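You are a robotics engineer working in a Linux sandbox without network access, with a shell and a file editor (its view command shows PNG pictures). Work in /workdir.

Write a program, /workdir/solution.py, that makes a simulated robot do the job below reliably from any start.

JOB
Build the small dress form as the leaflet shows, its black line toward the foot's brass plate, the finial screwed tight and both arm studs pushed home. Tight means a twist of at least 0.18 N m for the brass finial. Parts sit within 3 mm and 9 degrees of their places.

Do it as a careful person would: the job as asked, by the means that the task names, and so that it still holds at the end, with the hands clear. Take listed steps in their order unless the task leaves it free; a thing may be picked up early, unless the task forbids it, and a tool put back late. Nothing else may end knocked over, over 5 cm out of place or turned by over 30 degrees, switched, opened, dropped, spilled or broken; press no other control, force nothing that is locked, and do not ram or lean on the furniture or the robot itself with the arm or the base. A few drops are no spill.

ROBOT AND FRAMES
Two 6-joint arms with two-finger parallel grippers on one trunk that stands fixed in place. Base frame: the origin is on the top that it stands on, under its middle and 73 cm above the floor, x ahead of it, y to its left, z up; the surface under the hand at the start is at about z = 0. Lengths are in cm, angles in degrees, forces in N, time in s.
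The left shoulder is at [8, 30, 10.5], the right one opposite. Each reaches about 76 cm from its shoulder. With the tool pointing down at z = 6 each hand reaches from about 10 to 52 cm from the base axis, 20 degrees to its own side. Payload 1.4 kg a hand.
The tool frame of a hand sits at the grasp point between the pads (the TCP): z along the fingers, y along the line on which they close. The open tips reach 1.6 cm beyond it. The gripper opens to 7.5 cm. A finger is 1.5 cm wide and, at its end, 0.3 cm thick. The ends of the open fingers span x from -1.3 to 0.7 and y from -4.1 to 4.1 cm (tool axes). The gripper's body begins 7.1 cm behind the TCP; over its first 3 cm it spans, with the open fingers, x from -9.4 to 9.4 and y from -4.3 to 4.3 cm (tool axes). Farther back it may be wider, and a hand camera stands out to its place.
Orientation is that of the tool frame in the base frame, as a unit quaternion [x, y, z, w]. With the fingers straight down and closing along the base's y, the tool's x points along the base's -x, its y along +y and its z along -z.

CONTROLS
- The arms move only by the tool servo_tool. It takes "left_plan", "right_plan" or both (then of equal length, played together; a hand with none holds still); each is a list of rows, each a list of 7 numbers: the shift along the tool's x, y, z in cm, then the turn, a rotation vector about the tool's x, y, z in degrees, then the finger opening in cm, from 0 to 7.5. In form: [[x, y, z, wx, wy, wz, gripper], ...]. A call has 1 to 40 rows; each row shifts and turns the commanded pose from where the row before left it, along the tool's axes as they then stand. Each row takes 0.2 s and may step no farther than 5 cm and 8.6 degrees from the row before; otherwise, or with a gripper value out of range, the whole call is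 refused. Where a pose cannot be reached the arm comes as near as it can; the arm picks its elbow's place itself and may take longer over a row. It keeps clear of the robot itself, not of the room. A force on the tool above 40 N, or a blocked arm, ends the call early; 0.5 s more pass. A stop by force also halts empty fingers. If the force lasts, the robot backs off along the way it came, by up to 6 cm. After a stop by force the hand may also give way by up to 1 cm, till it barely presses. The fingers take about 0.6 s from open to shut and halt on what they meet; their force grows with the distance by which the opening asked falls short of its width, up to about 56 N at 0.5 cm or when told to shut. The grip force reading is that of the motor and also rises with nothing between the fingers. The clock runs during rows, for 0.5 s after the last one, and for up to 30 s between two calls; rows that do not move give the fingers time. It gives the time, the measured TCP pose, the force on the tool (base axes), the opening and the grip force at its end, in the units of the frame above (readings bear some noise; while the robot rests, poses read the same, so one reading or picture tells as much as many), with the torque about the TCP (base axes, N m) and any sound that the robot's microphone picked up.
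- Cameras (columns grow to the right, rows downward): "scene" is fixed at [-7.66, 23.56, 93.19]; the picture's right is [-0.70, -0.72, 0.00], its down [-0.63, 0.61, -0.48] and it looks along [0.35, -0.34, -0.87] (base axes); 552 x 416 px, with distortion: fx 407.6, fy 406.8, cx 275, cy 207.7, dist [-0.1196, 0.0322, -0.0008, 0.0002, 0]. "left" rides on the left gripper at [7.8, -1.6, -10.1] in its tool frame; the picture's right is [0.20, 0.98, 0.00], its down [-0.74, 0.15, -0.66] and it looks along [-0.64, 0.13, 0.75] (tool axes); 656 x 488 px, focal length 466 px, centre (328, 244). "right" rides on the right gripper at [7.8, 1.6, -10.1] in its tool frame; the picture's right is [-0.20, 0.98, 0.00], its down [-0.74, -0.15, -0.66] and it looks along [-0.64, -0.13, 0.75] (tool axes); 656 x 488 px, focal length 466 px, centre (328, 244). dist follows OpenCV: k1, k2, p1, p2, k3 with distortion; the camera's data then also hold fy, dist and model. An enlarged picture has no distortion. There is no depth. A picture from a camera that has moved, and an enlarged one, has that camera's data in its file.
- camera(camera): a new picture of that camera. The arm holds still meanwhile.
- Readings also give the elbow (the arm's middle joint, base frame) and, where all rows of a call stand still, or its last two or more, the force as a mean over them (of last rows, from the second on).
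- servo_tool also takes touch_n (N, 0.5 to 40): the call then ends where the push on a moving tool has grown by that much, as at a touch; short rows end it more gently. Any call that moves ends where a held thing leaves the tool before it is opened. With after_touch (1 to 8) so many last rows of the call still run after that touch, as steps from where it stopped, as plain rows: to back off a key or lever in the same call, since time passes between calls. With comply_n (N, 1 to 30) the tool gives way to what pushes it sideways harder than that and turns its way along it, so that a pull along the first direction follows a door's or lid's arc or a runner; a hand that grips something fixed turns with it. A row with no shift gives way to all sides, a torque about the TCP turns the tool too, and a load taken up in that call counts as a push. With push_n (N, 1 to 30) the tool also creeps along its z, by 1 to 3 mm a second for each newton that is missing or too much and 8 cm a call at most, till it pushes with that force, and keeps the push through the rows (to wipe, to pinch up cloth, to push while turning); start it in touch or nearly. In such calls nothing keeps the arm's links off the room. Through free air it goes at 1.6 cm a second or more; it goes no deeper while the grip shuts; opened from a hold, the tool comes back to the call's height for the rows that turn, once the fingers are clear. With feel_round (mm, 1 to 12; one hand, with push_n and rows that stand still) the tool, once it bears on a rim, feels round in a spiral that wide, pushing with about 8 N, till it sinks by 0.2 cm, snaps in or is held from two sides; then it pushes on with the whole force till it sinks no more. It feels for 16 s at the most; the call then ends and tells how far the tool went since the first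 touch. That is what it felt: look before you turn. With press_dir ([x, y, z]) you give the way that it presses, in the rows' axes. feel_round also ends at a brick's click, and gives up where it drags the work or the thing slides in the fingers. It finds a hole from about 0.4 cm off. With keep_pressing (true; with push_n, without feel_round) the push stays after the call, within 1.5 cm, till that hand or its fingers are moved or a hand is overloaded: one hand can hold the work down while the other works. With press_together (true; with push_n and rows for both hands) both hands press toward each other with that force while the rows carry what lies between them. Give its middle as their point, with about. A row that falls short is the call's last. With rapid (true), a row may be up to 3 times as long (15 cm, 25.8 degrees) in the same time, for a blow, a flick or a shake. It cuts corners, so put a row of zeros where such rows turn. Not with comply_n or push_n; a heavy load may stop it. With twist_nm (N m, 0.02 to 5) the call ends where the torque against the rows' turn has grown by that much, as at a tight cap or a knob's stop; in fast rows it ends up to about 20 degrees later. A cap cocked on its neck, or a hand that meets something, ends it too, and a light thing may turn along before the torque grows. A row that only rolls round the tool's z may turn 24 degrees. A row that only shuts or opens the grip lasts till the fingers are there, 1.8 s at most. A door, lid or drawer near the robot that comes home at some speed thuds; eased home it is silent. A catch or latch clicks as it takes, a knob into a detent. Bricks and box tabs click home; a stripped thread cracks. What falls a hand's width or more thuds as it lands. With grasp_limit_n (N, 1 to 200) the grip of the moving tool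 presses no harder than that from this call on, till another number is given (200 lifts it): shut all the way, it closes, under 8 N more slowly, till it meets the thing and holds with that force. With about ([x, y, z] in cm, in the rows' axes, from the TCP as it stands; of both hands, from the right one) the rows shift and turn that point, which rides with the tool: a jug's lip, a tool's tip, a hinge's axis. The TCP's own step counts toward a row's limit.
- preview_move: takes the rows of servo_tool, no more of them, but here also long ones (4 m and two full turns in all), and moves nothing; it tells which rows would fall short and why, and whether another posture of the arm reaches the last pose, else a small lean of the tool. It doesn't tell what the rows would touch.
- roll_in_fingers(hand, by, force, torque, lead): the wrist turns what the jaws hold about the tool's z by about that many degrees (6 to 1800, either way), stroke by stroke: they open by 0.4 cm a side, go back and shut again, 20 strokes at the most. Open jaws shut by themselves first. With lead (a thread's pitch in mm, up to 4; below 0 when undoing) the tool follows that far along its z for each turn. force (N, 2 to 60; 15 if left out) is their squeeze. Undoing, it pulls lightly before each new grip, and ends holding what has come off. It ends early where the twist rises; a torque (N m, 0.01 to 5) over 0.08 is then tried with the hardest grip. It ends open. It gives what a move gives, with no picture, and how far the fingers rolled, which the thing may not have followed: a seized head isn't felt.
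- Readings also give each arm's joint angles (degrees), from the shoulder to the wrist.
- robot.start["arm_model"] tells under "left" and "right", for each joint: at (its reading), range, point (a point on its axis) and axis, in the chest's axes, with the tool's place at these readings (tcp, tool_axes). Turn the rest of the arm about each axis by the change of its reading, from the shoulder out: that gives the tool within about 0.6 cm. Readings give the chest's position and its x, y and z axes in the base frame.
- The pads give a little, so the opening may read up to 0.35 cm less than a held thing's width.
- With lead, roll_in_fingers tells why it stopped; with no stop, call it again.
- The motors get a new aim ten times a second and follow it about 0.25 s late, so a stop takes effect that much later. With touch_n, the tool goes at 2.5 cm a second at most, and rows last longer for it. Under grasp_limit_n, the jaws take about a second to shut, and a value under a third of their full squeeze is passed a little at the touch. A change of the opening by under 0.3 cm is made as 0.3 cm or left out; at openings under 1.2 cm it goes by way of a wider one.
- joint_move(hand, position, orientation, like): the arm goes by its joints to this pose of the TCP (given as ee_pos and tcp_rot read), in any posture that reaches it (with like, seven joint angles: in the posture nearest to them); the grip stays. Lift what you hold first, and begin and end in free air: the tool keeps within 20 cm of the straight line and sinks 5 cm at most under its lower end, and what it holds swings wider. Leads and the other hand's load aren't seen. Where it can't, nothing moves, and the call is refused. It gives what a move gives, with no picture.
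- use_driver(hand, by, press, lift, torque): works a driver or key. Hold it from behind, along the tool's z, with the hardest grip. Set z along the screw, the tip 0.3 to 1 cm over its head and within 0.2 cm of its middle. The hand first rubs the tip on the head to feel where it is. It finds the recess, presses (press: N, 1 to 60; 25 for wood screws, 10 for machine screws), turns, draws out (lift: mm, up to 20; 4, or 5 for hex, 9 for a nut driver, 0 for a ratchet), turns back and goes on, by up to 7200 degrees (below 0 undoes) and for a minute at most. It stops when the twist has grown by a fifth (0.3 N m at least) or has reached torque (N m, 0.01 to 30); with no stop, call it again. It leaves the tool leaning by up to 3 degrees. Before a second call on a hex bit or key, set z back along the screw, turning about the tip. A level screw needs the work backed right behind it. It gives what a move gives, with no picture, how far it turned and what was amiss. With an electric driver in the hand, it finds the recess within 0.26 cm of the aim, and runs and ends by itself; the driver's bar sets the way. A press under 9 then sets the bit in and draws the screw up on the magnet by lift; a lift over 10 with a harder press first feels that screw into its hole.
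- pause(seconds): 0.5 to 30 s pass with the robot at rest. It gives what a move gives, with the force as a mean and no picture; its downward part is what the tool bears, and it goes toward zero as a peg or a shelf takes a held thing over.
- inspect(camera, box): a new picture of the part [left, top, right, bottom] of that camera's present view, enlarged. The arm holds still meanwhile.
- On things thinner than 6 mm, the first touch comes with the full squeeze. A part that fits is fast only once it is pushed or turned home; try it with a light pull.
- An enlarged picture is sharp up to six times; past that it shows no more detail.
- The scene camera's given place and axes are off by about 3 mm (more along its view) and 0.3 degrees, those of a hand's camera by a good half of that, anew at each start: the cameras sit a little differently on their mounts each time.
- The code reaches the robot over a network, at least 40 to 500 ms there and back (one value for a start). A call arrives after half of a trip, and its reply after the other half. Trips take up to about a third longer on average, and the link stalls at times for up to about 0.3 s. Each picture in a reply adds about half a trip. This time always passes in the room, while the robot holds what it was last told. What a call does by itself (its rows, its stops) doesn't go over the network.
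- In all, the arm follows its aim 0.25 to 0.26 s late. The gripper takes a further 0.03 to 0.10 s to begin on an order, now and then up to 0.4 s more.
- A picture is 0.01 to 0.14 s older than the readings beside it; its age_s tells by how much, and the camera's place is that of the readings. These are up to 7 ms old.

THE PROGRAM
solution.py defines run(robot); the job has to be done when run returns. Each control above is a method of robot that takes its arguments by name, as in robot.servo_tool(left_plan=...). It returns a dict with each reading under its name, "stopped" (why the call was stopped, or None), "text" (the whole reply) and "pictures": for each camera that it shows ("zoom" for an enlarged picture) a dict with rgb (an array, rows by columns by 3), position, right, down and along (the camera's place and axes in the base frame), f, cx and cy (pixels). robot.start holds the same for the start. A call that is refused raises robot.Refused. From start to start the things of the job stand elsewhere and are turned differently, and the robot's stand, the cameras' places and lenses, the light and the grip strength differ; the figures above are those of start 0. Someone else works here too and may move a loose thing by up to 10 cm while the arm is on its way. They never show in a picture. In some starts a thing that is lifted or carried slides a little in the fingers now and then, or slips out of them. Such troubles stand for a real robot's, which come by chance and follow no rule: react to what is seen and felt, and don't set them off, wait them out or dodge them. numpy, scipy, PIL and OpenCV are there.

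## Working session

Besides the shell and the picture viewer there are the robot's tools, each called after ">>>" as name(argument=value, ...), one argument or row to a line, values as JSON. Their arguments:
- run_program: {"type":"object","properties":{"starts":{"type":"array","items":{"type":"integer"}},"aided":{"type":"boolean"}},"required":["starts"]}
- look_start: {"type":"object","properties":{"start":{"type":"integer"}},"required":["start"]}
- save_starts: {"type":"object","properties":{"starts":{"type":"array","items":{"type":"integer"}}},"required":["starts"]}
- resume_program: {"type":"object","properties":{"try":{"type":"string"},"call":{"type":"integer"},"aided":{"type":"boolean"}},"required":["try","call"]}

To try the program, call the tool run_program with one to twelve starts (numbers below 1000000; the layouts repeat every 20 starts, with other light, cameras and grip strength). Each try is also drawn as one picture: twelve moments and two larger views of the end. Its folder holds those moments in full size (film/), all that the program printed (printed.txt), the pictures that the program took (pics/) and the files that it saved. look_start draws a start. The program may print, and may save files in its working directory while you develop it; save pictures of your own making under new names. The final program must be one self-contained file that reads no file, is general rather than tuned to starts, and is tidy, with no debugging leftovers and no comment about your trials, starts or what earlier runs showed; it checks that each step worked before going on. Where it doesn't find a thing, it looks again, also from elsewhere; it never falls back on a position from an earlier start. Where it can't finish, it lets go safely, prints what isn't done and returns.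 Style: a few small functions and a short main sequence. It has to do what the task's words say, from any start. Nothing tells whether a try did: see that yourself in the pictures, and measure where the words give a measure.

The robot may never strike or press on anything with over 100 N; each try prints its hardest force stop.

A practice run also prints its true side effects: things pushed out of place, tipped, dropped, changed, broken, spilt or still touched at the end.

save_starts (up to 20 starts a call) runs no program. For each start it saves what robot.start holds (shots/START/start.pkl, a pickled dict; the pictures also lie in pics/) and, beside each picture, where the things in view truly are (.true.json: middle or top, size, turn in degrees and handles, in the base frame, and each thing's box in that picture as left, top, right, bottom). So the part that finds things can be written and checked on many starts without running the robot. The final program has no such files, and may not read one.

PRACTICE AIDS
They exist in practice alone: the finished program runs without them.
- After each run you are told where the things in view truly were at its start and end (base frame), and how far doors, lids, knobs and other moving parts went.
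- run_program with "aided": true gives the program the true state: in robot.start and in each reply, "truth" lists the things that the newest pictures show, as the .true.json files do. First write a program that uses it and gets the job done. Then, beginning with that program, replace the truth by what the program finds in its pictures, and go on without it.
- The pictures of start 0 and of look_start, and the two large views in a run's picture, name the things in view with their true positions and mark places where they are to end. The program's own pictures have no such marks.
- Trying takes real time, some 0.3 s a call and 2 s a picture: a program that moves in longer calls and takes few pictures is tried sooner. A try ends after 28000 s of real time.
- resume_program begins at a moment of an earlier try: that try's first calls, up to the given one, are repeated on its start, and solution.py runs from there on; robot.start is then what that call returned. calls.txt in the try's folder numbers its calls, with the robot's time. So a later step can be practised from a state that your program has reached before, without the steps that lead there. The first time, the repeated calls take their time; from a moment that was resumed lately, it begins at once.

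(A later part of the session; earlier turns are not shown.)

```bash
cd /workdir && cat src/survey.py src/find.py
```

```text
# ---------------------------------------------------------------- looking round

STANDING = ("foot", "holder", *LOOSE)
NEIGHBOURHOOD = np.array([(x, y, 1.7) for x in range(-15, 16, 3) for y in range(-15, 16, 3) if np.hypot(x, y) < 15])


def clear_in(view, points):
    """Whether a view shows the table all round each point."""
    around = points[:, None] + [(x, y, 0) for x in (-3, 0, 3) for y in (-3, 0, 3)]
    return view.shows(around.reshape(-1, 3)).reshape(-1, 9).all(1)


class Search:
    """Looks for things, each given with what rides on it; meanwhile the arms keep off the places not yet seen."""

    def __init__(self, cell, groups, likely=TABLE_CELLS, tipped=()):
        self.cell, self.groups, self.seen = cell, groups, []
        self.unseen = self.likely = likely
        self.kinds = [*((name, 0) for name in STANDING), *tipped]
        self.meshes = {**MESHES, **{name: joined(group) for name, group in groups.items()}}

    @property
    def missing(self):
        return [name for name in self.groups if name not in self.cell.places]

    def forget(self, names):
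        for member in [member for name in names for member in self.groups[name]]:
            self.cell.places.pop(member, None)

    def enter(self, view, names, seen, steep=0.0):
        """Add a view's sightings to those so far, and give each thing the best one that no other has claimed."""
        places = self.cell.places
        self.forget(names)
        for name, found in sightings(view, places, self.meshes, self.kinds):
            if found.score > 0.48 and unit(view.eye - found.pose[:3, 3])[2] > steep:
                seen.append((name, found))
                dev_log("seen", name, found.score, found.pose[:3, 3], quiet=True)  #dev
        for name, found in sorted(seen, key=lambda item: -item[1].score):
            place = perch(places, name, middle_of(name, found.pose)) @ settled(name, found.pose)
            if name in names and name not in places and free_space(places, middle_of(name, place)) > 0.35:
                put(places, self.groups[name], place)

    def cross_off(self, done):
        self.unseen = self.unseen[~done & (free_space(self.cell.places, self.unseen) > 0.25)]
        roomy = (free_space(self.cell.places, self.unseen) > 4) & (free_space({}, self.unseen) > 12)
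        tops = np.where(roomy & any("column" in self.groups[name] for name in self.missing), 26, 3)
        for arm in self.cell.arms:
            arm.hazards = np.c_[self.unseen[:, :2], tops] if self.missing else []

    def from_above(self):
        shown = self.cell.scene.shows(self.unseen)
        if shown.any():
            self.enter(self.cell.overview(self.unseen[shown]), self.groups, self.seen)
        self.cross_off(clear_in(self.cell.scene, self.unseen))

    def from_above_again(self, rounds=3):
        for _ in range(rounds):
            if self.missing:
                for arm in self.cell.arms:
                    stand_aside(arm, self.cell.scene.eye, self.unseen[~self.cell.scene.shows(self.unseen)])
                self.from_above()

    def from_hands(self, looks=24):
        for look in range(looks):
            if not self.missing:
                return
            arm = self.cell.arms[look // 2 % 2]
            rest(arm.other)
            tools = viewpoints(arm)
            among = cdist(self.unseen, [place[:3, 3] for place in arm.places.values()]).min(1, initial=99)
            worth = np.exp(-among / 15) / (1 + 4 * self.cell.scene.shows(self.unseen))
            tools = tools[np.argsort(in_frame(arm, tools, self.unseen, steep=0.55) @ worth)[-20:]]
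            hidden = [behind_things(arm.places, eye, self.unseen, ()) for eye in (tools @ arm.mount)[:, :3, 3]]
            covered = in_frame(arm, tools, self.unseen, steep=0.55) > hidden
            if not covered.any():
                self.unseen = self.unseen if look % 4 else self.likely
                continue
            best = (covered @ worth).argmax()
            arm.travel(tools[best])
            arm.jaws(7.5)
            self.enter(arm.look(), self.missing, [], steep=0.42)
            dev_log("hand search", arm.hand, len(self.unseen), covered[best].sum(), self.missing, quiet=True)  #dev
            self.cross_off(covered[best])


def survey(cell):
    """Find everything and calibrate both arms."""
    if "leaflet" not in cell.places:
        leaflet = find_leaflet(cell.scene)
        if leaflet.score < 0.5:
            raise Trouble("cannot find the leaflet")
        cell.places["leaflet"] = leaflet.pose
    hunt = Search(cell, {name: {name: np.eye(4), **(RACKED if name == "holder" else {})} for name in STANDING})
    hunt.from_above()
    for arm in cell.arms:
        if arm.mount is None and arm.width > 7:
            arm.anchor()
            rise(arm)
    hunt.from_above_again()
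    dev_log("missing", hunt.missing, quiet=True)  #dev
    if len(hunt.missing) == len(STANDING):
        raise Trouble("cannot find any of the parts")
    for arm in cell.arms:
        if arm.doubt:
            rest(arm.other)
            calibrate(arm)
    hunt.from_hands()
    if hunt.missing:
        raise Trouble("cannot find: " + ", ".join(hunt.missing))
    corners = [place[:2, 3] for place in cell.places.values()] + [base[:2] for base in BASE.values()]
    cell.top, cell.holder_place = cv2.convexHull(np.array(corners, "f4")), cell.places["holder"]


def company(places, name):
    """The things that sit together with this one on the holder or the foot, each as it sits on the first."""
    group = [name]
    for carrier, members in (("holder", RACKED), ("foot", (*SEATS, *STUDS))):
        if carrier in places:
            offsets = {other: (places[other] - places[carrier])[:3, 3] for other in members if other in places}
            riders = [other for other, (x, y, z) in offsets.items()
                      if np.hypot(x, y) < 5.8 and z > (0.6 if other == "column" else 3.2)]
            group = [carrier, *riders] if name in (carrier, *riders) else group
    return {member: inv(places[group[0]]) @ places[member] for member in group}


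def put(places, group, place):
    places.update({member: place @ at for member, at in group.items()})


def find_again(cell, name):
    """Look for a thing that has left its place, nearby first."""
    group = company(cell.places, name)
    name, before = next(iter(group)), {member: cell.places[member] for member in group}
    tipped = [(name, pitch) for pitch in PITCHES[name] if 0 < pitch < 180 + (name in (*cell.fallen, *STUDS))]
    try:
        for near, looks in ((before[name][:3, 3] * [1, 1, 0] + NEIGHBOURHOOD, 6), (TABLE_CELLS, 20)):
            for arm in cell.arms:
                stand_aside(arm, cell.scene.eye, near)
            hunt = Search(cell, {name: group}, near, tipped)
            hunt.forget([name])
            hunt.from_above()
            hunt.from_hands(looks)
            if not hunt.missing:
                if pitch_of(cell.places[name]) > 45:
                    cell.fallen.add(name)
                if name == "holder" and name not in cell.fallen:
                    cell.holder_place = cell.places[name]
                dev_log("found again", name, cell.places[name][:3, 3], pitch_of(cell.places[name]))  #dev
                return
        raise Trouble(f"cannot find the {name}")
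    finally:
        cell.places.update({**before, **cell.places})
        for arm in cell.arms:
            arm.hazards = []


# ---------------------------------------------------------------- finding things

# Lightness, warmth and greenness against the table's.
TINTS = {"foot": (-0.6, 0.3, 0), "holder": (-0.1, 0.25, 0), "stem": (-0.8, 0.63, -0.06), "neck": (-0.05, 0.25, 0),
         "hem plate": (-0.4, 0.75, -0.03), "neck plate": (-0.6, 0.68, 0), "finial": (-0.45, 1.0, 0.32),
         **dict.fromkeys(LINED, (0.05, 0.55, 0.05)), **dict.fromkeys(STUDS, (-0.7, 0.68, 0))}
TINT_SPREAD = np.array([0.3, 0.17, 0.065])
DIM_EDGED = ("foot", "holder", "stem", "finial")
ON_TABLE = (3, 3, 0.2, 0.6, 0.6, 12)
# How far a thing's axis can be from upright when it has come to rest; the first is the way that it is wanted.
PITCHES = {**dict.fromkeys(BLOCKS, (0,)), **dict.fromkeys(LINED, (0, 180)), **dict.fromkeys(STUDS, (66, 90, 180)),
           "stem": (0, 90, 180), "neck": (0, 93, 180), "neck plate": (0, 90), "finial": (0, 88)}


def tint(rgb):
    return np.log(rgb + 5.0) @ np.array([[1 / 3, 1, -0.5], [1 / 3, 0, 1], [1 / 3, -1, -0.5]])


def table_tint(view):
    tints = tint(view.rgb[::8, ::8].reshape(-1, 3))
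    tints = tints[tints[:, 0] > 4]
    return np.median(tints[tints[:, 1] <= np.percentile(tints[:, 1], 4) + 0.13], 0)


def upright(position, heading):
    return pose(np.asarray(position) * [1, 1, 0], rot(2, heading))


def pitch_of(place):
    return np.degrees(np.arccos(place[..., 2, 2].clip(-1, 1)))


def middle_of(name, place):
    return apply(place, [0, 0, np.mean(BLOCKS[name][0][5:])])[0]


def resting(name, position, heading, pitch):
    """The pose of a thing that touches the table, with its middle over a position."""
    tipped = pose(rotation=rot(1, pitch)) @ pose(-middle_of(name, np.eye(4)))
    lowest = apply(tipped, MESHES[name].edges[:, 0])[:, 2].min()
    return upright(position, heading) @ pose([0, 0, -lowest]) @ tipped


def settled(name, place):
    """The rest that a thing comes to from a pose."""
    pitch = min(PITCHES[name], key=lambda pitch: abs(pitch - pitch_of(place)))
    heading = heading_of(place[:, 2:]) if 45 < pitch < 135 else heading_of(place) + pitch
    return resting(name, middle_of(name, place), heading, pitch)


def toppled(name, place):
    return pitch_of(settled(name, place)) > PITCHES[name][0] + 45


def pitch_for(name, place):
    """The pitch at which to set down a thing that is taken in this pose."""
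    return pitch_of(settled(name, place)) if toppled(name, place) else PITCHES[name][0]


def perch(places, name, point):
    """The shift up onto the plate of the foot or the holder, for a small thing that is over one of them."""
    plates = [plate for plate in ("foot", "holder") if plate in places and name in (*ROUND, *STUDS)]
    under = [BLOCKS[plate][0][6] for plate in plates if free_space({plate: places[plate]}, np.r_[point[:2], 0.3]) < 0]
    return up(max(under, default=0))


def find_leaflet(view):
    """The leaflet is the bright face with print all over it."""
    grey = view.rgb.mean(2).astype("f4")
    paper = cv2.morphologyEx(grey, cv2.MORPH_CLOSE, np.ones((5, 5)))
    ink = np.argwhere((grey < 0.8 * paper) & (np.log(paper + 5) > table_tint(view)[0] + 0.25))[:, ::-1]
    ink = view.on_level(ink[::len(ink) // 1500 + 1], 13)
    ink = ink[view.shows(ink)]
    middle = ink[cdist(ink, ink).clip(0, 25).sum(1).argmin()]
    facing = np.degrees(np.arctan2(middle[1], middle[0])) - 90
    guesses = upright(middle, facing + np.arange(-75, 76, 3))
    for reach in (14, 3):
        guesses = [place for _, place in search(view, MESHES["leaflet"], guesses, reach, ON_TABLE, detail=2)]
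    return fit([view], MESHES["leaflet"], guesses[:8], 1.5, ON_TABLE)


def blobs(view, known, warm=0.15, height=1.0, apart=1.0):
    """Middles and radii of the patches over the table that are warmer in colour than it, apart from the known things."""
    grid = np.moveaxis(np.mgrid[-6:76:0.4, -80:80:0.4, 1:2], 0, -1)[:, :, 0] * [1, 1, height]
    colours = sample(view.rgb, view.project(grid))
    warmth = tint(cv2.GaussianBlur(colours.astype("f4"), (0, 0), 0.8))[..., 1] - table_tint(view)[1]
    seen = view.shows(grid[::2, ::2].reshape(-1, 3)).reshape(grid[::2, ::2].shape[:2])
    seen = (cv2.resize(seen.astype("u1"), grid.shape[1::-1]) > 0) & colours.any(-1)
    table = cv2.morphologyEx((seen & (warmth < 0.13)).astype("u1"), cv2.MORPH_OPEN, np.ones((5, 5)))
    if not table.any():
        return []
    top = cv2.fillConvexPoly(0 * table, cv2.convexHull(cv2.findNonZero(table)), 1)
    other = cv2.morphologyEx(top & seen & (warmth > warm), cv2.MORPH_CLOSE, np.ones((5, 5)))
    depth = 0.4 * cv2.GaussianBlur(cv2.distanceTransform(other, cv2.DIST_L2, 5), (0, 0), 1)
    peaks = (depth > 0.6) & (depth == cv2.dilate(depth, np.ones((7, 7)))) & (free_space(known, grid) > apart)
    found = []
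    for radius, *middle in sorted(np.c_[depth[peaks], grid[peaks]].tolist(), reverse=True):
        if all(np.linalg.norm(middle - before) > size + radius for before, size in found):
            found.append((np.array(middle), radius))
    return found


def tint_miss(view, name, place):
    """How far the colour inside a thing's outline is from what it should be, in spreads."""
    points = visible_outline(view, MESHES[name], place, (name,))[0]
    colour = np.median(sample(view.rgb, view.project(0.8 * points + 0.2 * points.mean(0))), 0)
    return np.linalg.norm((tint(colour) - table_tint(view) - TINTS[name]) / TINT_SPREAD)


def line_vote(view, name, place):
    """1 if the black line shows where this pose has it, -1 if that side is bare, 0 if it cannot be seen."""
    front = SHAPES[name][0][:-2, 36]
    heights = np.linspace(0.25, front[-1, 2] - 0.25, 20)
    line = np.c_[0 * heights, np.interp(heights, front[:, 2], front[:, 1]), heights]
    sight = apply(inv(place), view.eye) - line
    normals = np.cross([1, 0, 0], np.gradient(line, axis=0))
    facing = (normals * sight).sum(1) / np.linalg.norm(normals, axis=1) / np.linalg.norm(sight, axis=1)
    line = line[(facing * view.scale(place[:3, 3]) > 4.5) & (facing > 0.2) & view.shows(apply(place, line), (name,))
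                & ~MESHES[name].hides(sight[0] + line[0], line)]
    if len(line) < 7:
        return 0
    across = np.linspace(-0.8, 0.8, 33)
    band = apply(place, line[:, None] + np.c_[across, 0.05 * across**2, 0 * across])
    profile = sample(view.rgb, view.project(band)).mean((0, 2))
    dip = (1 - profile[7:-7] / (np.minimum(profile[:-14], profile[14:]) + 1)).max()
    dev_options([(dip, Fit(0, len(line), 0))])  #dev
    return int(dip > 0.18) - int(dip < 0.06)


def identify(view, known, name, mesh, middle, pitch):
    """The best fit of a thing that rests near a point, turned any way."""
    even = name in (*ROUND, *STUDS) and pitch % 180 == 0
    guesses = perch(known, name, middle) @ resting(name, middle, [0] if even else np.arange(0, 360, 12), pitch)
    starts = search(view, mesh, guesses, 1.5 + 0.6 * BLOCKS[name][0][3], ON_TABLE, (name,), detail=8)
    places = [place for _, place in starts] or list(guesses)
    trials = [[place] for place in places] if pitch % 180 else [
        [nudge(place, middle_of(name, place), np.array([0, 0, 0, 0, 0, by]))
         for place in places[:3] for by in ([0] if even else [-4, 0, 4])]]
    found = max((fit([view], mesh, trial, 0.7, ON_TABLE, (name,)) for trial in trials), key=lambda found: found.score)
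    if found.score < 0.3 or found.seen < 0.5:
        return found._replace(score=0.0)
    miss = max(tint_miss(view, name, found.pose) - 2, 0)
    return found._replace(score=found.score + 0.1 * ((name in DIM_EDGED) - miss + found.seen - 1))


def sightings(view, known, meshes, kinds):
    """For each patch on the table, the name and fit that explain it best; kinds are the names and pitches to try."""
    found = []
    may_have_rolled = any(pitch for _, pitch in kinds)
    for middle, radius in blobs(view, known) + (blobs(view, known, 0.45, 1.7, 0.2) if may_have_rolled else []):
        options = [(name, identify(view, known, name, meshes[name], middle, pitch)) for name, pitch in kinds
                   if 0.35 * BLOCKS[name][0][3] < radius < BLOCKS[name][0][3] + 2]
        if options:
            found.append(max(options, key=lambda option: option[1].score))
            dev_log("  blob", middle[:2], radius, [(n, int(pitch_of(f.pose)), round(float(f.score), 2)) for n, f in sorted(options, key=lambda o: -o[1].score)[:3]], quiet=True)  #dev
    return found
```

```bash
cd /workdir && cat src/job.py src/main.py
```

```text
# ---------------------------------------------------------------- fitting parts together

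SWUNG = ("hem plate", "hip", "waist")
SWING = swing(-11)


def mate(arm, mouth, inward, side, lean=(10, 9), begin=(0.5, 0.4), play=0.0, push=3.5, shove=2.0):
    """Start a square peg in its slot: lean one corner in, slide it into the slot's corner and straighten.

    inward is 1 when the arm holds the peg and -1 when it holds the slot; play is how far the other part gives."""
    corner = inward * np.array(side)
    leaning = np.multiply(lean, [-side[1], side[0]])

    def leg(slide, share, height, down, across=(0, 0), twist=0.0, rows=3):
        tool = mouth @ pose([*(slide * corner), height], turn([*(share * leaning), twist])) @ inv(arm.hold)
        force = mouth[:3, :3] @ [*(shove * corner * across), -push * down]
        return tool, np.r_[force, np.cross(tool[:3, :3] @ arm.hold[:3, 3], force) / 100], rows

    near, far = -np.array(begin), play + 0.3
    arm.settle(leg(near, 1, 2 - inward / 2, 0)[0], leg(near, 1, 1.15 - 0.55 * inward, 0)[0])
    for legs in ([leg(near, 1, 0, 0, rows=5), leg(near, 1, 0, 1, rows=2)],
                 [leg(far, 1, -0.1, 1, (0.7, 0.7), rows=8)],
                 [leg(far, 1, -0.2, 1, (1, 0), 3), leg(far, 1, -0.3, 1, (0, 1), -3), leg(far, 1, -0.3, 1, (0.4, 0.4))],
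                 [leg(play, 0.4, -0.4, 1, (0.3, 0.3), 2), leg(play / 2, 0, -0.7, 1, twist=-2), leg(0, 0, -1.4, 1)]):
        arm.go(*legs)
        dev_log("  mate", (inv(mouth) @ arm.tool @ arm.hold)[:3, 3], rotvec(inv(mouth) @ arm.tool @ arm.hold), quiet=True)  #dev
    return -(inv(mouth) @ arm.tool @ arm.hold)[2, 3]


def corners_in_reach(arm, mouth, grasp):
    """The corners toward which the arm can lean a part over a mouth, easiest first, with its poses and room to spare."""
    sides = np.array([(1, 1), (-1, -1), (1, -1), (-1, 1)])
    leaning = mouth @ pose([0, 0, 1], turn(11 * np.c_[-sides[:, 1], sides[:, 0], np.zeros(4)])) @ grasp
    reach = arm.joints(leaning)[1]
    order = np.argsort(-reach)[:max((reach > 6).sum(), 1)]
    return sides[order], [mouth @ up(2) @ grasp, *leaning[order]], reach.max()


def join(arm, mouth, inward, *earlier, **how):
    """Line the load up with a thing's mouth and start it there, trying each corner in turn."""
    hover = mouth @ up(2 - inward / 2) @ inv(arm.hold)
    rest(arm.other)
    arm.travel(up(1.5) @ hover)
    sides, tools, _ = corners_in_reach(arm, mouth, inv(arm.hold))
    dev_log("join", arm.hand, arm.held, sides.tolist(), _, quiet=True)  #dev
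    vantage([arm.other], *watching(arm, mouth, tools))
    for attempt in range(10):
        arm.go((hover, 0, 5))
        found = line_up(arm, mouth, *earlier)
        started = mate(arm, found, inward, sides[attempt % len(sides)], **how) > 0.7
        if arm.held == "neck plate" or arm.held == "column" and started:
            found = line_up(arm, mouth, *earlier)
            x, y, depth = (found - arm.tool @ arm.hold)[:3, 3]
            started = depth > 0.27 and np.hypot(x, y) < 1.2
            dev_log("seen in", arm.held, x, y, depth, quiet=True)  #dev
        if started:
            dev_log("joined", arm.held, attempt, quiet=True)  #dev
            return found
    raise Trouble(f"the {arm.held} does not go on")


def swing_back(arm):
    """Let the threaded part pivot in a light grip, so that the gripper's body will pass beside the column."""
    arm.jaws(0, 10)
    arm.go((arm.aim @ SWING, 0, 8))
    arm.hold = inv(SWING) @ arm.hold


def lower(arm, seat, push=3.0):
    """Slide the load down to its seat, rocking it where it binds."""
    before = np.inf
    for attempt in range(12):
        height = (arm.tool @ arm.hold - seat)[2, 3]
        dev_log("  lower", (inv(seat) @ arm.tool @ arm.hold)[:3, 3], rotvec(inv(seat) @ arm.tool @ arm.hold), quiet=True)  #dev
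        if height < 0.7 and before <= 4:
            return
        goal, rock = max(height - 4, 0), 2.5 * (height > before - 0.5)
        ways = [(rock, 0, 0), (0, rock, rock), (-rock, 0, 0), (0, -rock, -rock)] * bool(rock) + [(0, 0, 0)]
        force = (0, 0, -push if goal == 0 else -1)
        arm.go(*[(seat @ pose([0, 0, goal], turn(way)) @ inv(arm.hold), force, 3 if rock else 8) for way in ways])
        before = height
    raise Trouble(f"the {arm.held} does not slide down to its seat")


def build_grips(cell, name, foot, thorough=True):
    """The grips with which an arm can put a part on the form; thorough also asks how well the other arm could watch."""
    if name == "column":
        slants = [(tilt, 0, height) for tilt, height in ((58, 4.6), (58, 7), (66, 6.5), (66, 9), (76, 9), (76, 12))]
        stages, opening = [1.4, 3.4, 9], 4.5
    else:
        slants = [(55, 0, 3.3) if name == "stem" else (45, 0.15 if "plate" in name else 0.3, None)]
        stages, opening = [SEATS[name], (SEATS[name] + 26) / 2, 26, 29.5], opening_for(name)
    grips, mouth = [], foot @ up(3.38 if name == "column" else 25.4)
    for arm in cell.arms:
        for rank, (tilt, behind, height) in enumerate(slants):
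            grasps = np.array([grasp_of(name, heading, tilt, 0, behind, height) for heading in headings_of(name)])
            tools = foot @ up(np.array(stages)) @ grasps[:, None]
            if name in SWUNG:
                tools[:, :2] = tools[:, :2] @ SWING
            costs = strain(arm, np.concatenate([tools, backed(tools[:, :1], 4)], 1), opening, ("foot", *SEATS))
            if name in ROUND:
                costs[costs.argsort()[1:]] = np.inf
            for grasp, cost in zip(grasps[costs < np.inf], costs[costs < np.inf]):
                _, leaning, spare = corners_in_reach(arm, mouth, grasp)
                watched = outlook(arm.other, *watching(arm, mouth, leaning))[0] if thorough else 0
                cost += max(1 - spare / 20, 0) + np.clip(watched - 4, 0, 6) / 2
                grips.append(Grip(arm, grasp, opening, 2 * cost + rank / 2))
    return grips


def fetch(cell, name, grips=None):
    """Take a part with a grip for building, after handing it over the table to where that is possible."""
    for arm in cell.arms:
        if arm.held == name:
            return arm
    turns, grips = symmetries(name), grips or build_grips(cell, name, cell.places["foot"])
    if not grips:
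        raise OutOfReach(f"no arm can put the {name} on the form")

    def costs(spots):
        places = (spots[:, None] @ turns).reshape(-1, 4, 4)
        return np.array([grip_cost(grip, name, places).reshape(len(spots), -1) for grip in grips])

    if "holder" in company(cell.places, name):
        present(cell, name, table_grips(cell, name) if name in STUDS else grips)
    for _ in range(2):
        sure = name not in LINED or find_line(cell, name)
        bring(cell, name, lambda spots: costs(spots).min((0, 2)))
        if sure:
            break
    else:
        raise Trouble(f"cannot make out the black line of the {name}")
    here = costs(cell.places[name][None])[:, 0]
    grip, by = np.unravel_index(here.argmin(), here.shape)
    cell.places[name] = cell.places[name] @ turns[by]
    take(grips[grip], name)
    checkpoint(cell, "took " + name)  #dev
    return grips[grip].arm


def seat_load(arm, seat, opening):
    """Lower the load to its seat and let go; take hold again if the camera shows it hanging above."""
    name, place = arm.held, arm.places["foot"] @ up(SEATS[arm.held])
    for _ in range(3):
        lower(arm, seat)
        let_go(arm, opening, place)
        arm.go((backed(arm.aim, 4), 0, 5))
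        view = arm.look()
        found = fit([view], MESHES[name], [seat], 1.5, (0.25, 0.25, 0.6, 1.5, 1.5, 3), (name,))
        dev_fit(view, name, found)  #dev
        dev_log("seated", NF[0], name, found.score, (found.pose - seat)[:3, 3], quiet=True)  #dev
        if found.score < 0.45 or (found.pose - seat)[2, 3] < 0.8:
            return
        arm.go((backed(arm.aim, -4), 0, 5))
        arm.places[name] = found.pose
        shut_on(arm, name)
    raise Trouble(f"the {name} does not stay on its seat")


def look_ahead(arm, mouth):
    """Yields a view of a mouth from a little way back, as it is out of the picture from right above."""
    tool = mouth @ inv(arm.hold)
    across = tool[:3, 1]
    tools = np.array([nudge(tool, mouth[:3, 3], np.r_[np.cross([0, 0, back], across), 13 * across]) for back in (8, 10, 6)])
    rest(arm.other)
    for tool in tools[arm.fits(tools)][:1]:
        arm.travel(tool)
        yield arm.look()


def set_column(cell):
    if "column" in company(cell.places, "foot"):
        return
    arm, mouth = fetch(cell, "column"), cell.places["foot"] @ up(3.38)
    mouth = join(arm, mouth, 1, *look_ahead(arm, mouth))
    seat_load(arm, pose(mouth[:3, 3], rot(2, heading_of(mouth))) @ up(SEATS["column"] - 3.38), 4.5)


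def thread(cell, name):
    if name in company(cell.places, "foot"):
        return
    arm, foot = fetch(cell, name), cell.places["foot"]
    begin = (0.35, 0.3) if name in ROUND else (0.3, 0.12)
    mouth = join(arm, foot @ up(25.4), -1, lean=(9, 7), begin=begin, play=1.2, push=3, shove=1.2)
    seat = pose([*foot[:2, 3], mouth[2, 3] - 25.4 + SEATS[name]], foot[:3, :3])
    rest(arm.other)
    if name in SWUNG:
        lower(arm, up(21 - SEATS[name]) @ seat, 0)
        swing_back(arm)
    seat_load(arm, seat, opening_for(name))


# ---------------------------------------------------------------- the building site

@contextmanager
def supposing(cell, foot, without=()):
    """For planning: the form stands finished on this foot, and only the given loose parts are gone from the table."""
    real = dict(cell.places)
    cell.places.update({"foot": foot, **{name: foot @ up(SEATS[name]) for name in ("column", *without)}})
    try:
        yield
    finally:
        cell.places.clear()
        cell.places.update(real)


def site_costs(cell, foot):
    """How awkward the steps of the job would be, one after the other, with the foot at this place."""
    racked = cell.places["column"] @ symmetries("column")
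    with supposing(cell, foot, LOOSE):
        holes = stud_holes(cell).values()
        yield sum(best_presser(arm, hole).cost for arm, hole in zip(cell.arms, holes))
        for name in ("shoulder", "hem plate", "stem", "finial"):
            yield min((grip.cost for grip in build_grips(cell, name, foot, False)), default=np.inf)
        yield min((grip_cost(grip, "column", racked).min() for grip in build_grips(cell, "column", foot, False)),
                  default=np.inf)
        yield sum(min(grip.cost for grip in starting_grips(cell, hole)) for hole in holes)
        yield sum(taking_cost(cell, name) - 1 for name in STUDS)
        yield 40 / max(len(orbit_of(arm, cell.places["finial"])) + 0.1 for arm in cell.arms)
        yield 3 * min(grip.cost for grip in build_grips(cell, "shoulder", foot))
    ends = apply(foot, [(0, 0, 1), (0, 0, 27)])
    hidden = near_sight_lines(cell.scene.eye, ends, MAST[:, :3], MAST[:, 3] + 2).any(0) | ~cell.scene.frames(ends, 20)
    yield 3 * hidden.any()


def in_the_way(cell, name, site, spots):
    """For each spot of a loose part, infinite if it is on the site or could not be taken beside the form."""
    near = np.linalg.norm((spots - site)[:, :2, 3], axis=1) - BLOCKS[name][0][2] - 6.8
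    with supposing(cell, site, [other for other in LOOSE if SEATS[other] < SEATS[name]]):
        costs = taking_costs(cell, name, spots)
    return np.where((near > 1.2) & (costs < 4), 0, np.inf)


def choose_site(cell):
    """The place for the foot at which both arms get at the form best, with few parts to be cleared away."""
    foot, options = cell.places["foot"], []
    moving = np.array([taking_cost(cell, name) for name in LOOSE]).clip(max=8)
    grid = np.mgrid[18:43:2, -14:15:2, 60:121:6].reshape(3, -1).T
    for x, y, heading in grid[np.abs((grid - (26, 0, 90)) / (1, 1, 4)).sum(1).argsort()]:
        site = upright((x, y, 0), heading + 180 * (abs(wrap(heading - heading_of(foot))) > 90))
        if free_space(cell.places, site[:3, 3], ("foot", *LOOSE)) > 8.2:
            crowd = np.array([free_space({name: cell.places[name]}, site[:3, 3]) for name in LOOSE])
            total = 0.5 * moving[crowd < 9].sum() + 0.2 * (crowd < 12).sum()
            for cost in site_costs(cell, site):
                total += cost
                if total > min((option[0] for option in options), default=1e3):
                    break
            else:
                options.append((total, site))
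    if not options:
        raise OutOfReach("there is no place where the arms can build the form")
    dev_log("site", options[-1][0], options[-1][1][:2, 3], heading_of(options[-1][1]), quiet=True)  #dev
    return options[-1][1]


def astray(place, most_shift, most_angle, spots):
    shift, angle = gap(place, spots)
    return np.where((shift < most_shift) & (angle < most_angle), 0, np.inf)


def place_foot(cell):
    site = choose_site(cell)
    for name in LOOSE:
        place = cell.places[name]
        if in_the_way(cell, name, site, place[None])[0] and (gap(site, place)[0] < 20 or taking_cost(cell, name) < np.inf):
            bring(cell, name, lambda spots: in_the_way(cell, name, site, spots) + (16 - gap(site, spots)[0]).clip(0) / 6)
    bring(cell, "foot", partial(astray, site, 1.2, 4), [site])


def return_holder(cell):
    targets = cell.holder_place @ upright(RANDOM.uniform(-1.2, 1.2, (30, 3)), RANDOM.uniform(-7, 7, 30))
    bring(cell, "holder", partial(astray, cell.holder_place, 3.2, 18), targets)


# ---------------------------------------------------------------- the finished form

MOST_LEAN = 1.8


def lean_of(cell):
    """How far the finial stands beside the foot's axis, by the scene camera; None if that cannot be made out."""
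    points = apply(cell.places["foot"], [(0, 0, 27), (5, 0, 1), (-5, 0, 1), (0, 5, 1), (0, -5, 1)])
    for arm in cell.arms:
        stand_aside(arm, cell.scene.eye, points)
    view, shifts = cell.overview(points[:3]), []
    for group in ({"foot": cell.places["foot"]}, crown(cell.places)):
        place = next(iter(group.values()))
        mesh = joined({name: inv(place) @ at for name, at in group.items()})
        found = fit([view], mesh, [place], 2.5, (1, 1, 0.02, 0.5, 0.5, 3), (*group, "column"))
        dev_log("lean", found.score, found.seen, (found.pose - place)[:3, 3], quiet=True)  #dev
        if found.score < 0.3:
            return None
        shifts.append((found.pose - place)[:3, 3] * [1, 1, 0])
    lean, sight = shifts[1] - shifts[0], unit(points[0] - view.eye)
    if sight[2] > -0.35:
        across = unit(np.cross(sight, [0, 0, 1]))
        lean = across * (lean @ across)
    return lean if np.linalg.norm(lean) < MOST_LEAN else None


def straighten(cell):
    """The column has play in the foot and can stay leaning; stand it upright by the finial."""
    for attempt in range(5):
        lean, finial = lean_of(cell), cell.places["finial"]
        if lean is None:
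            return print("Cannot see whether the form stands quite upright.")
        if np.linalg.norm(lean) < 0.32 + 0.05 * attempt:
            return
        arm, grasps = go_to_finial(cell)
        axis, grasp = sweep_back(arm, finial, grasps), grasps[len(grasps) // 2]
        arm.go(*[(axis @ grasp, 0, 1) for grasp in grasps[:len(grasps) // 2]])
        arm.settle(up(0.5) @ axis @ grasp, axis @ grasp, 0.2)
        arm.jaws(0, 15)
        goal = pose(-lean) @ arm.tool
        for _ in range(2):
            arm.go((goal, 0, 6))
            arm.trim()
        arm.jaws(3.2)
        arm.jaws(5.5)
        arm.go((backed(arm.aim, 4), 0, 4))
    raise Trouble("the form does not stay upright")


# ---------------------------------------------------------------- the whole job

def keep_track(cell):
    """Notice the loose things at whose places the scene camera shows bare table."""
    view = View(cell.robot.camera(camera="scene")["pictures"]["scene"], cell.blocked)
    for name in ("holder", *LOOSE):
        if name in cell.places and cell.places[name][2, 3] < 0.6:
            _, y, a, b, _, _, top = BLOCKS[name][0]
            inside, around = (apply(cell.places[name], ring(z, share * a, share * b, 2) + [0, y, 0])
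                              for z, share in ((top, 0.7), (0, 2.2)))
            inside, around = inside[view.shows(inside, (name,))], around[view.shows(around)]
            if min(len(inside), len(around)) > 12:
                tints = [np.median(tint(sample(view.rgb, view.project(points))), 0) for points in (inside, around)]
                if np.linalg.norm((tints[0] - tints[1]) / TINT_SPREAD) < 0.5:
                    dev_log("gone", name, tints[0] - tints[1])  #dev
                    find_again(cell, name)


def put_aside(cell, arm):
    """Set the load down at the easiest free spot."""
    pitch = pitch_for(arm.held, arm.tool @ arm.hold)
    grip, spots = Grip(arm, inv(arm.hold), opening_for(arm.held), 0), free_spots(cell, arm.held, pitch, 1000)
    costs = putting_cost(grip, arm.held, spots) + gap(arm.tool, spots)[0] / 50
    if np.isinf(costs).all():
        raise Trouble(f"no place to put the {arm.held} down")
    set_down(grip, spots[costs.argmin()])


def come_clear(arm):
    """After a mishap, draw the hand back from whatever it stands at; a threaded load goes up off the column."""
    arm.anchor()
    if arm.held in SEATS:
        x, y, z = (inv(arm.places["foot"]) @ arm.tool @ arm.hold)[:3, 3]
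        top = 4 if np.hypot(x, y) > 3 or arm.held == "column" else 27.5
        arm.go((up(max(top + 1 - z, 0)) @ arm.aim, 0, int(2 * (top - z))))
    elif arm.room(arm.q[None])[0] < 1:
        if not arm.held and arm.width > 0.5:
            arm.jaws(arm.width + 1.5)
        ways = np.array([backed(arm.aim, 4), up(4) @ arm.aim, up(2) @ backed(arm.aim, 3)])
        q, reach = arm.joints(ways)
        with suppress(OutOfReach):
            arm.go((ways[np.argmax(arm.room(q) + reach.clip(max=0))], 0, 6))


def note_drop(cell, arm):
    """Take note of a load that has left the fingers; returns it in a list if it has to be looked for."""
    name, load, foot = arm.held, arm.tool @ arm.hold, cell.places.get("foot")
    arm.held, arm.weight = None, 0.0
    if name in SEATS and name != "finial":
        x, y, z = (inv(foot) @ load)[:3, 3]
        if np.hypot(x, y) < 1.5 and z < (2.8 if name == "column" else 24.8):
            cell.places[name] = foot @ up(SEATS[name])
            return []
    put(cell.places, arm.load, settled(name, load))
    cell.fallen.add(name)
    return [name]


def recover(cell, trouble):
    """Free the hands and find what has been lost, so that the step can begin anew."""
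    lost = [trouble.name] if isinstance(trouble, Lost) else []
    for arm in cell.arms:
        if arm.held:
            arm.jaws(0)
        if arm.held and arm.width < 0.5:
            lost = [name for name in lost if name != arm.held] + note_drop(cell, arm)
        come_clear(arm)
    for arm in cell.arms:
        if arm.held and arm.held != "column":
            lost = [name for name in lost if name != arm.held]
            check_hold(arm)
            put_aside(cell, arm)
    for name in dict.fromkeys(lost):
        if name in cell.places:
            find_again(cell, name)


def persist(cell, step, *names):
    """Carry out a step. After a mishap put things in order and begin it again; for lack of room, with smaller margins."""
    trouble, leeway = None, 0.0
    for _ in range(7):
        cell.left.leeway = cell.right.leeway = leeway
        try:
            if trouble:
                recover(cell, trouble)
            keep_track(cell)
            for name in sorted(cell.fallen):
                stand_up(cell, name)
            return step(cell, *names)
        except Exception as error:
            trouble, leeway = error, min(leeway + 0.25 * isinstance(error, OutOfReach), 1)
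            dev_trouble(cell, trouble)  #dev
    raise Trouble(str(trouble))


def withdraw(cell):
    """Put down whatever the hands hold and fold the arms back."""
    with suppress(Trouble):
        for arm in cell.arms:
            come_clear(arm)
            if arm.held:
                put_aside(cell, arm)
    for arm in cell.arms:
        with suppress(Trouble):
            rest(arm)


STEPS = {
    "find the parts": (survey,),
    "place the foot": (place_foot,),
    "set the column": (set_column,),
    **{f"thread the {name}": (thread, name) for name in list(SEATS)[1:-1]},
    "start the finial": (start_finial,),
    "tighten the finial": (tighten_finial,),
    **{f"push {name} home": (fit_stud, name) for name in STUDS},
    "leave the holder at its place": (return_holder,),
    "stand the form upright": (straighten,),
}


def run(robot):
    cell, todo = Cell(robot), dict(STEPS)
    cell = start(robot); todo = {k: v for k, v in todo.items() if k not in cell.__dict__.setdefault("done", [])}  #dev
    try:
        for title, step in list(todo.items()):
            persist(cell, *step)
            del todo[title]
            cell.done.append(title); checkpoint(cell, "%02d" % len(cell.done))  #dev
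        print("The dress form is built.")
    except Trouble as trouble:
        print(f"Stopped: {trouble}. Not done: {', '.join(todo)}.")
    withdraw(cell)
    dev_end(cell)  #dev
```

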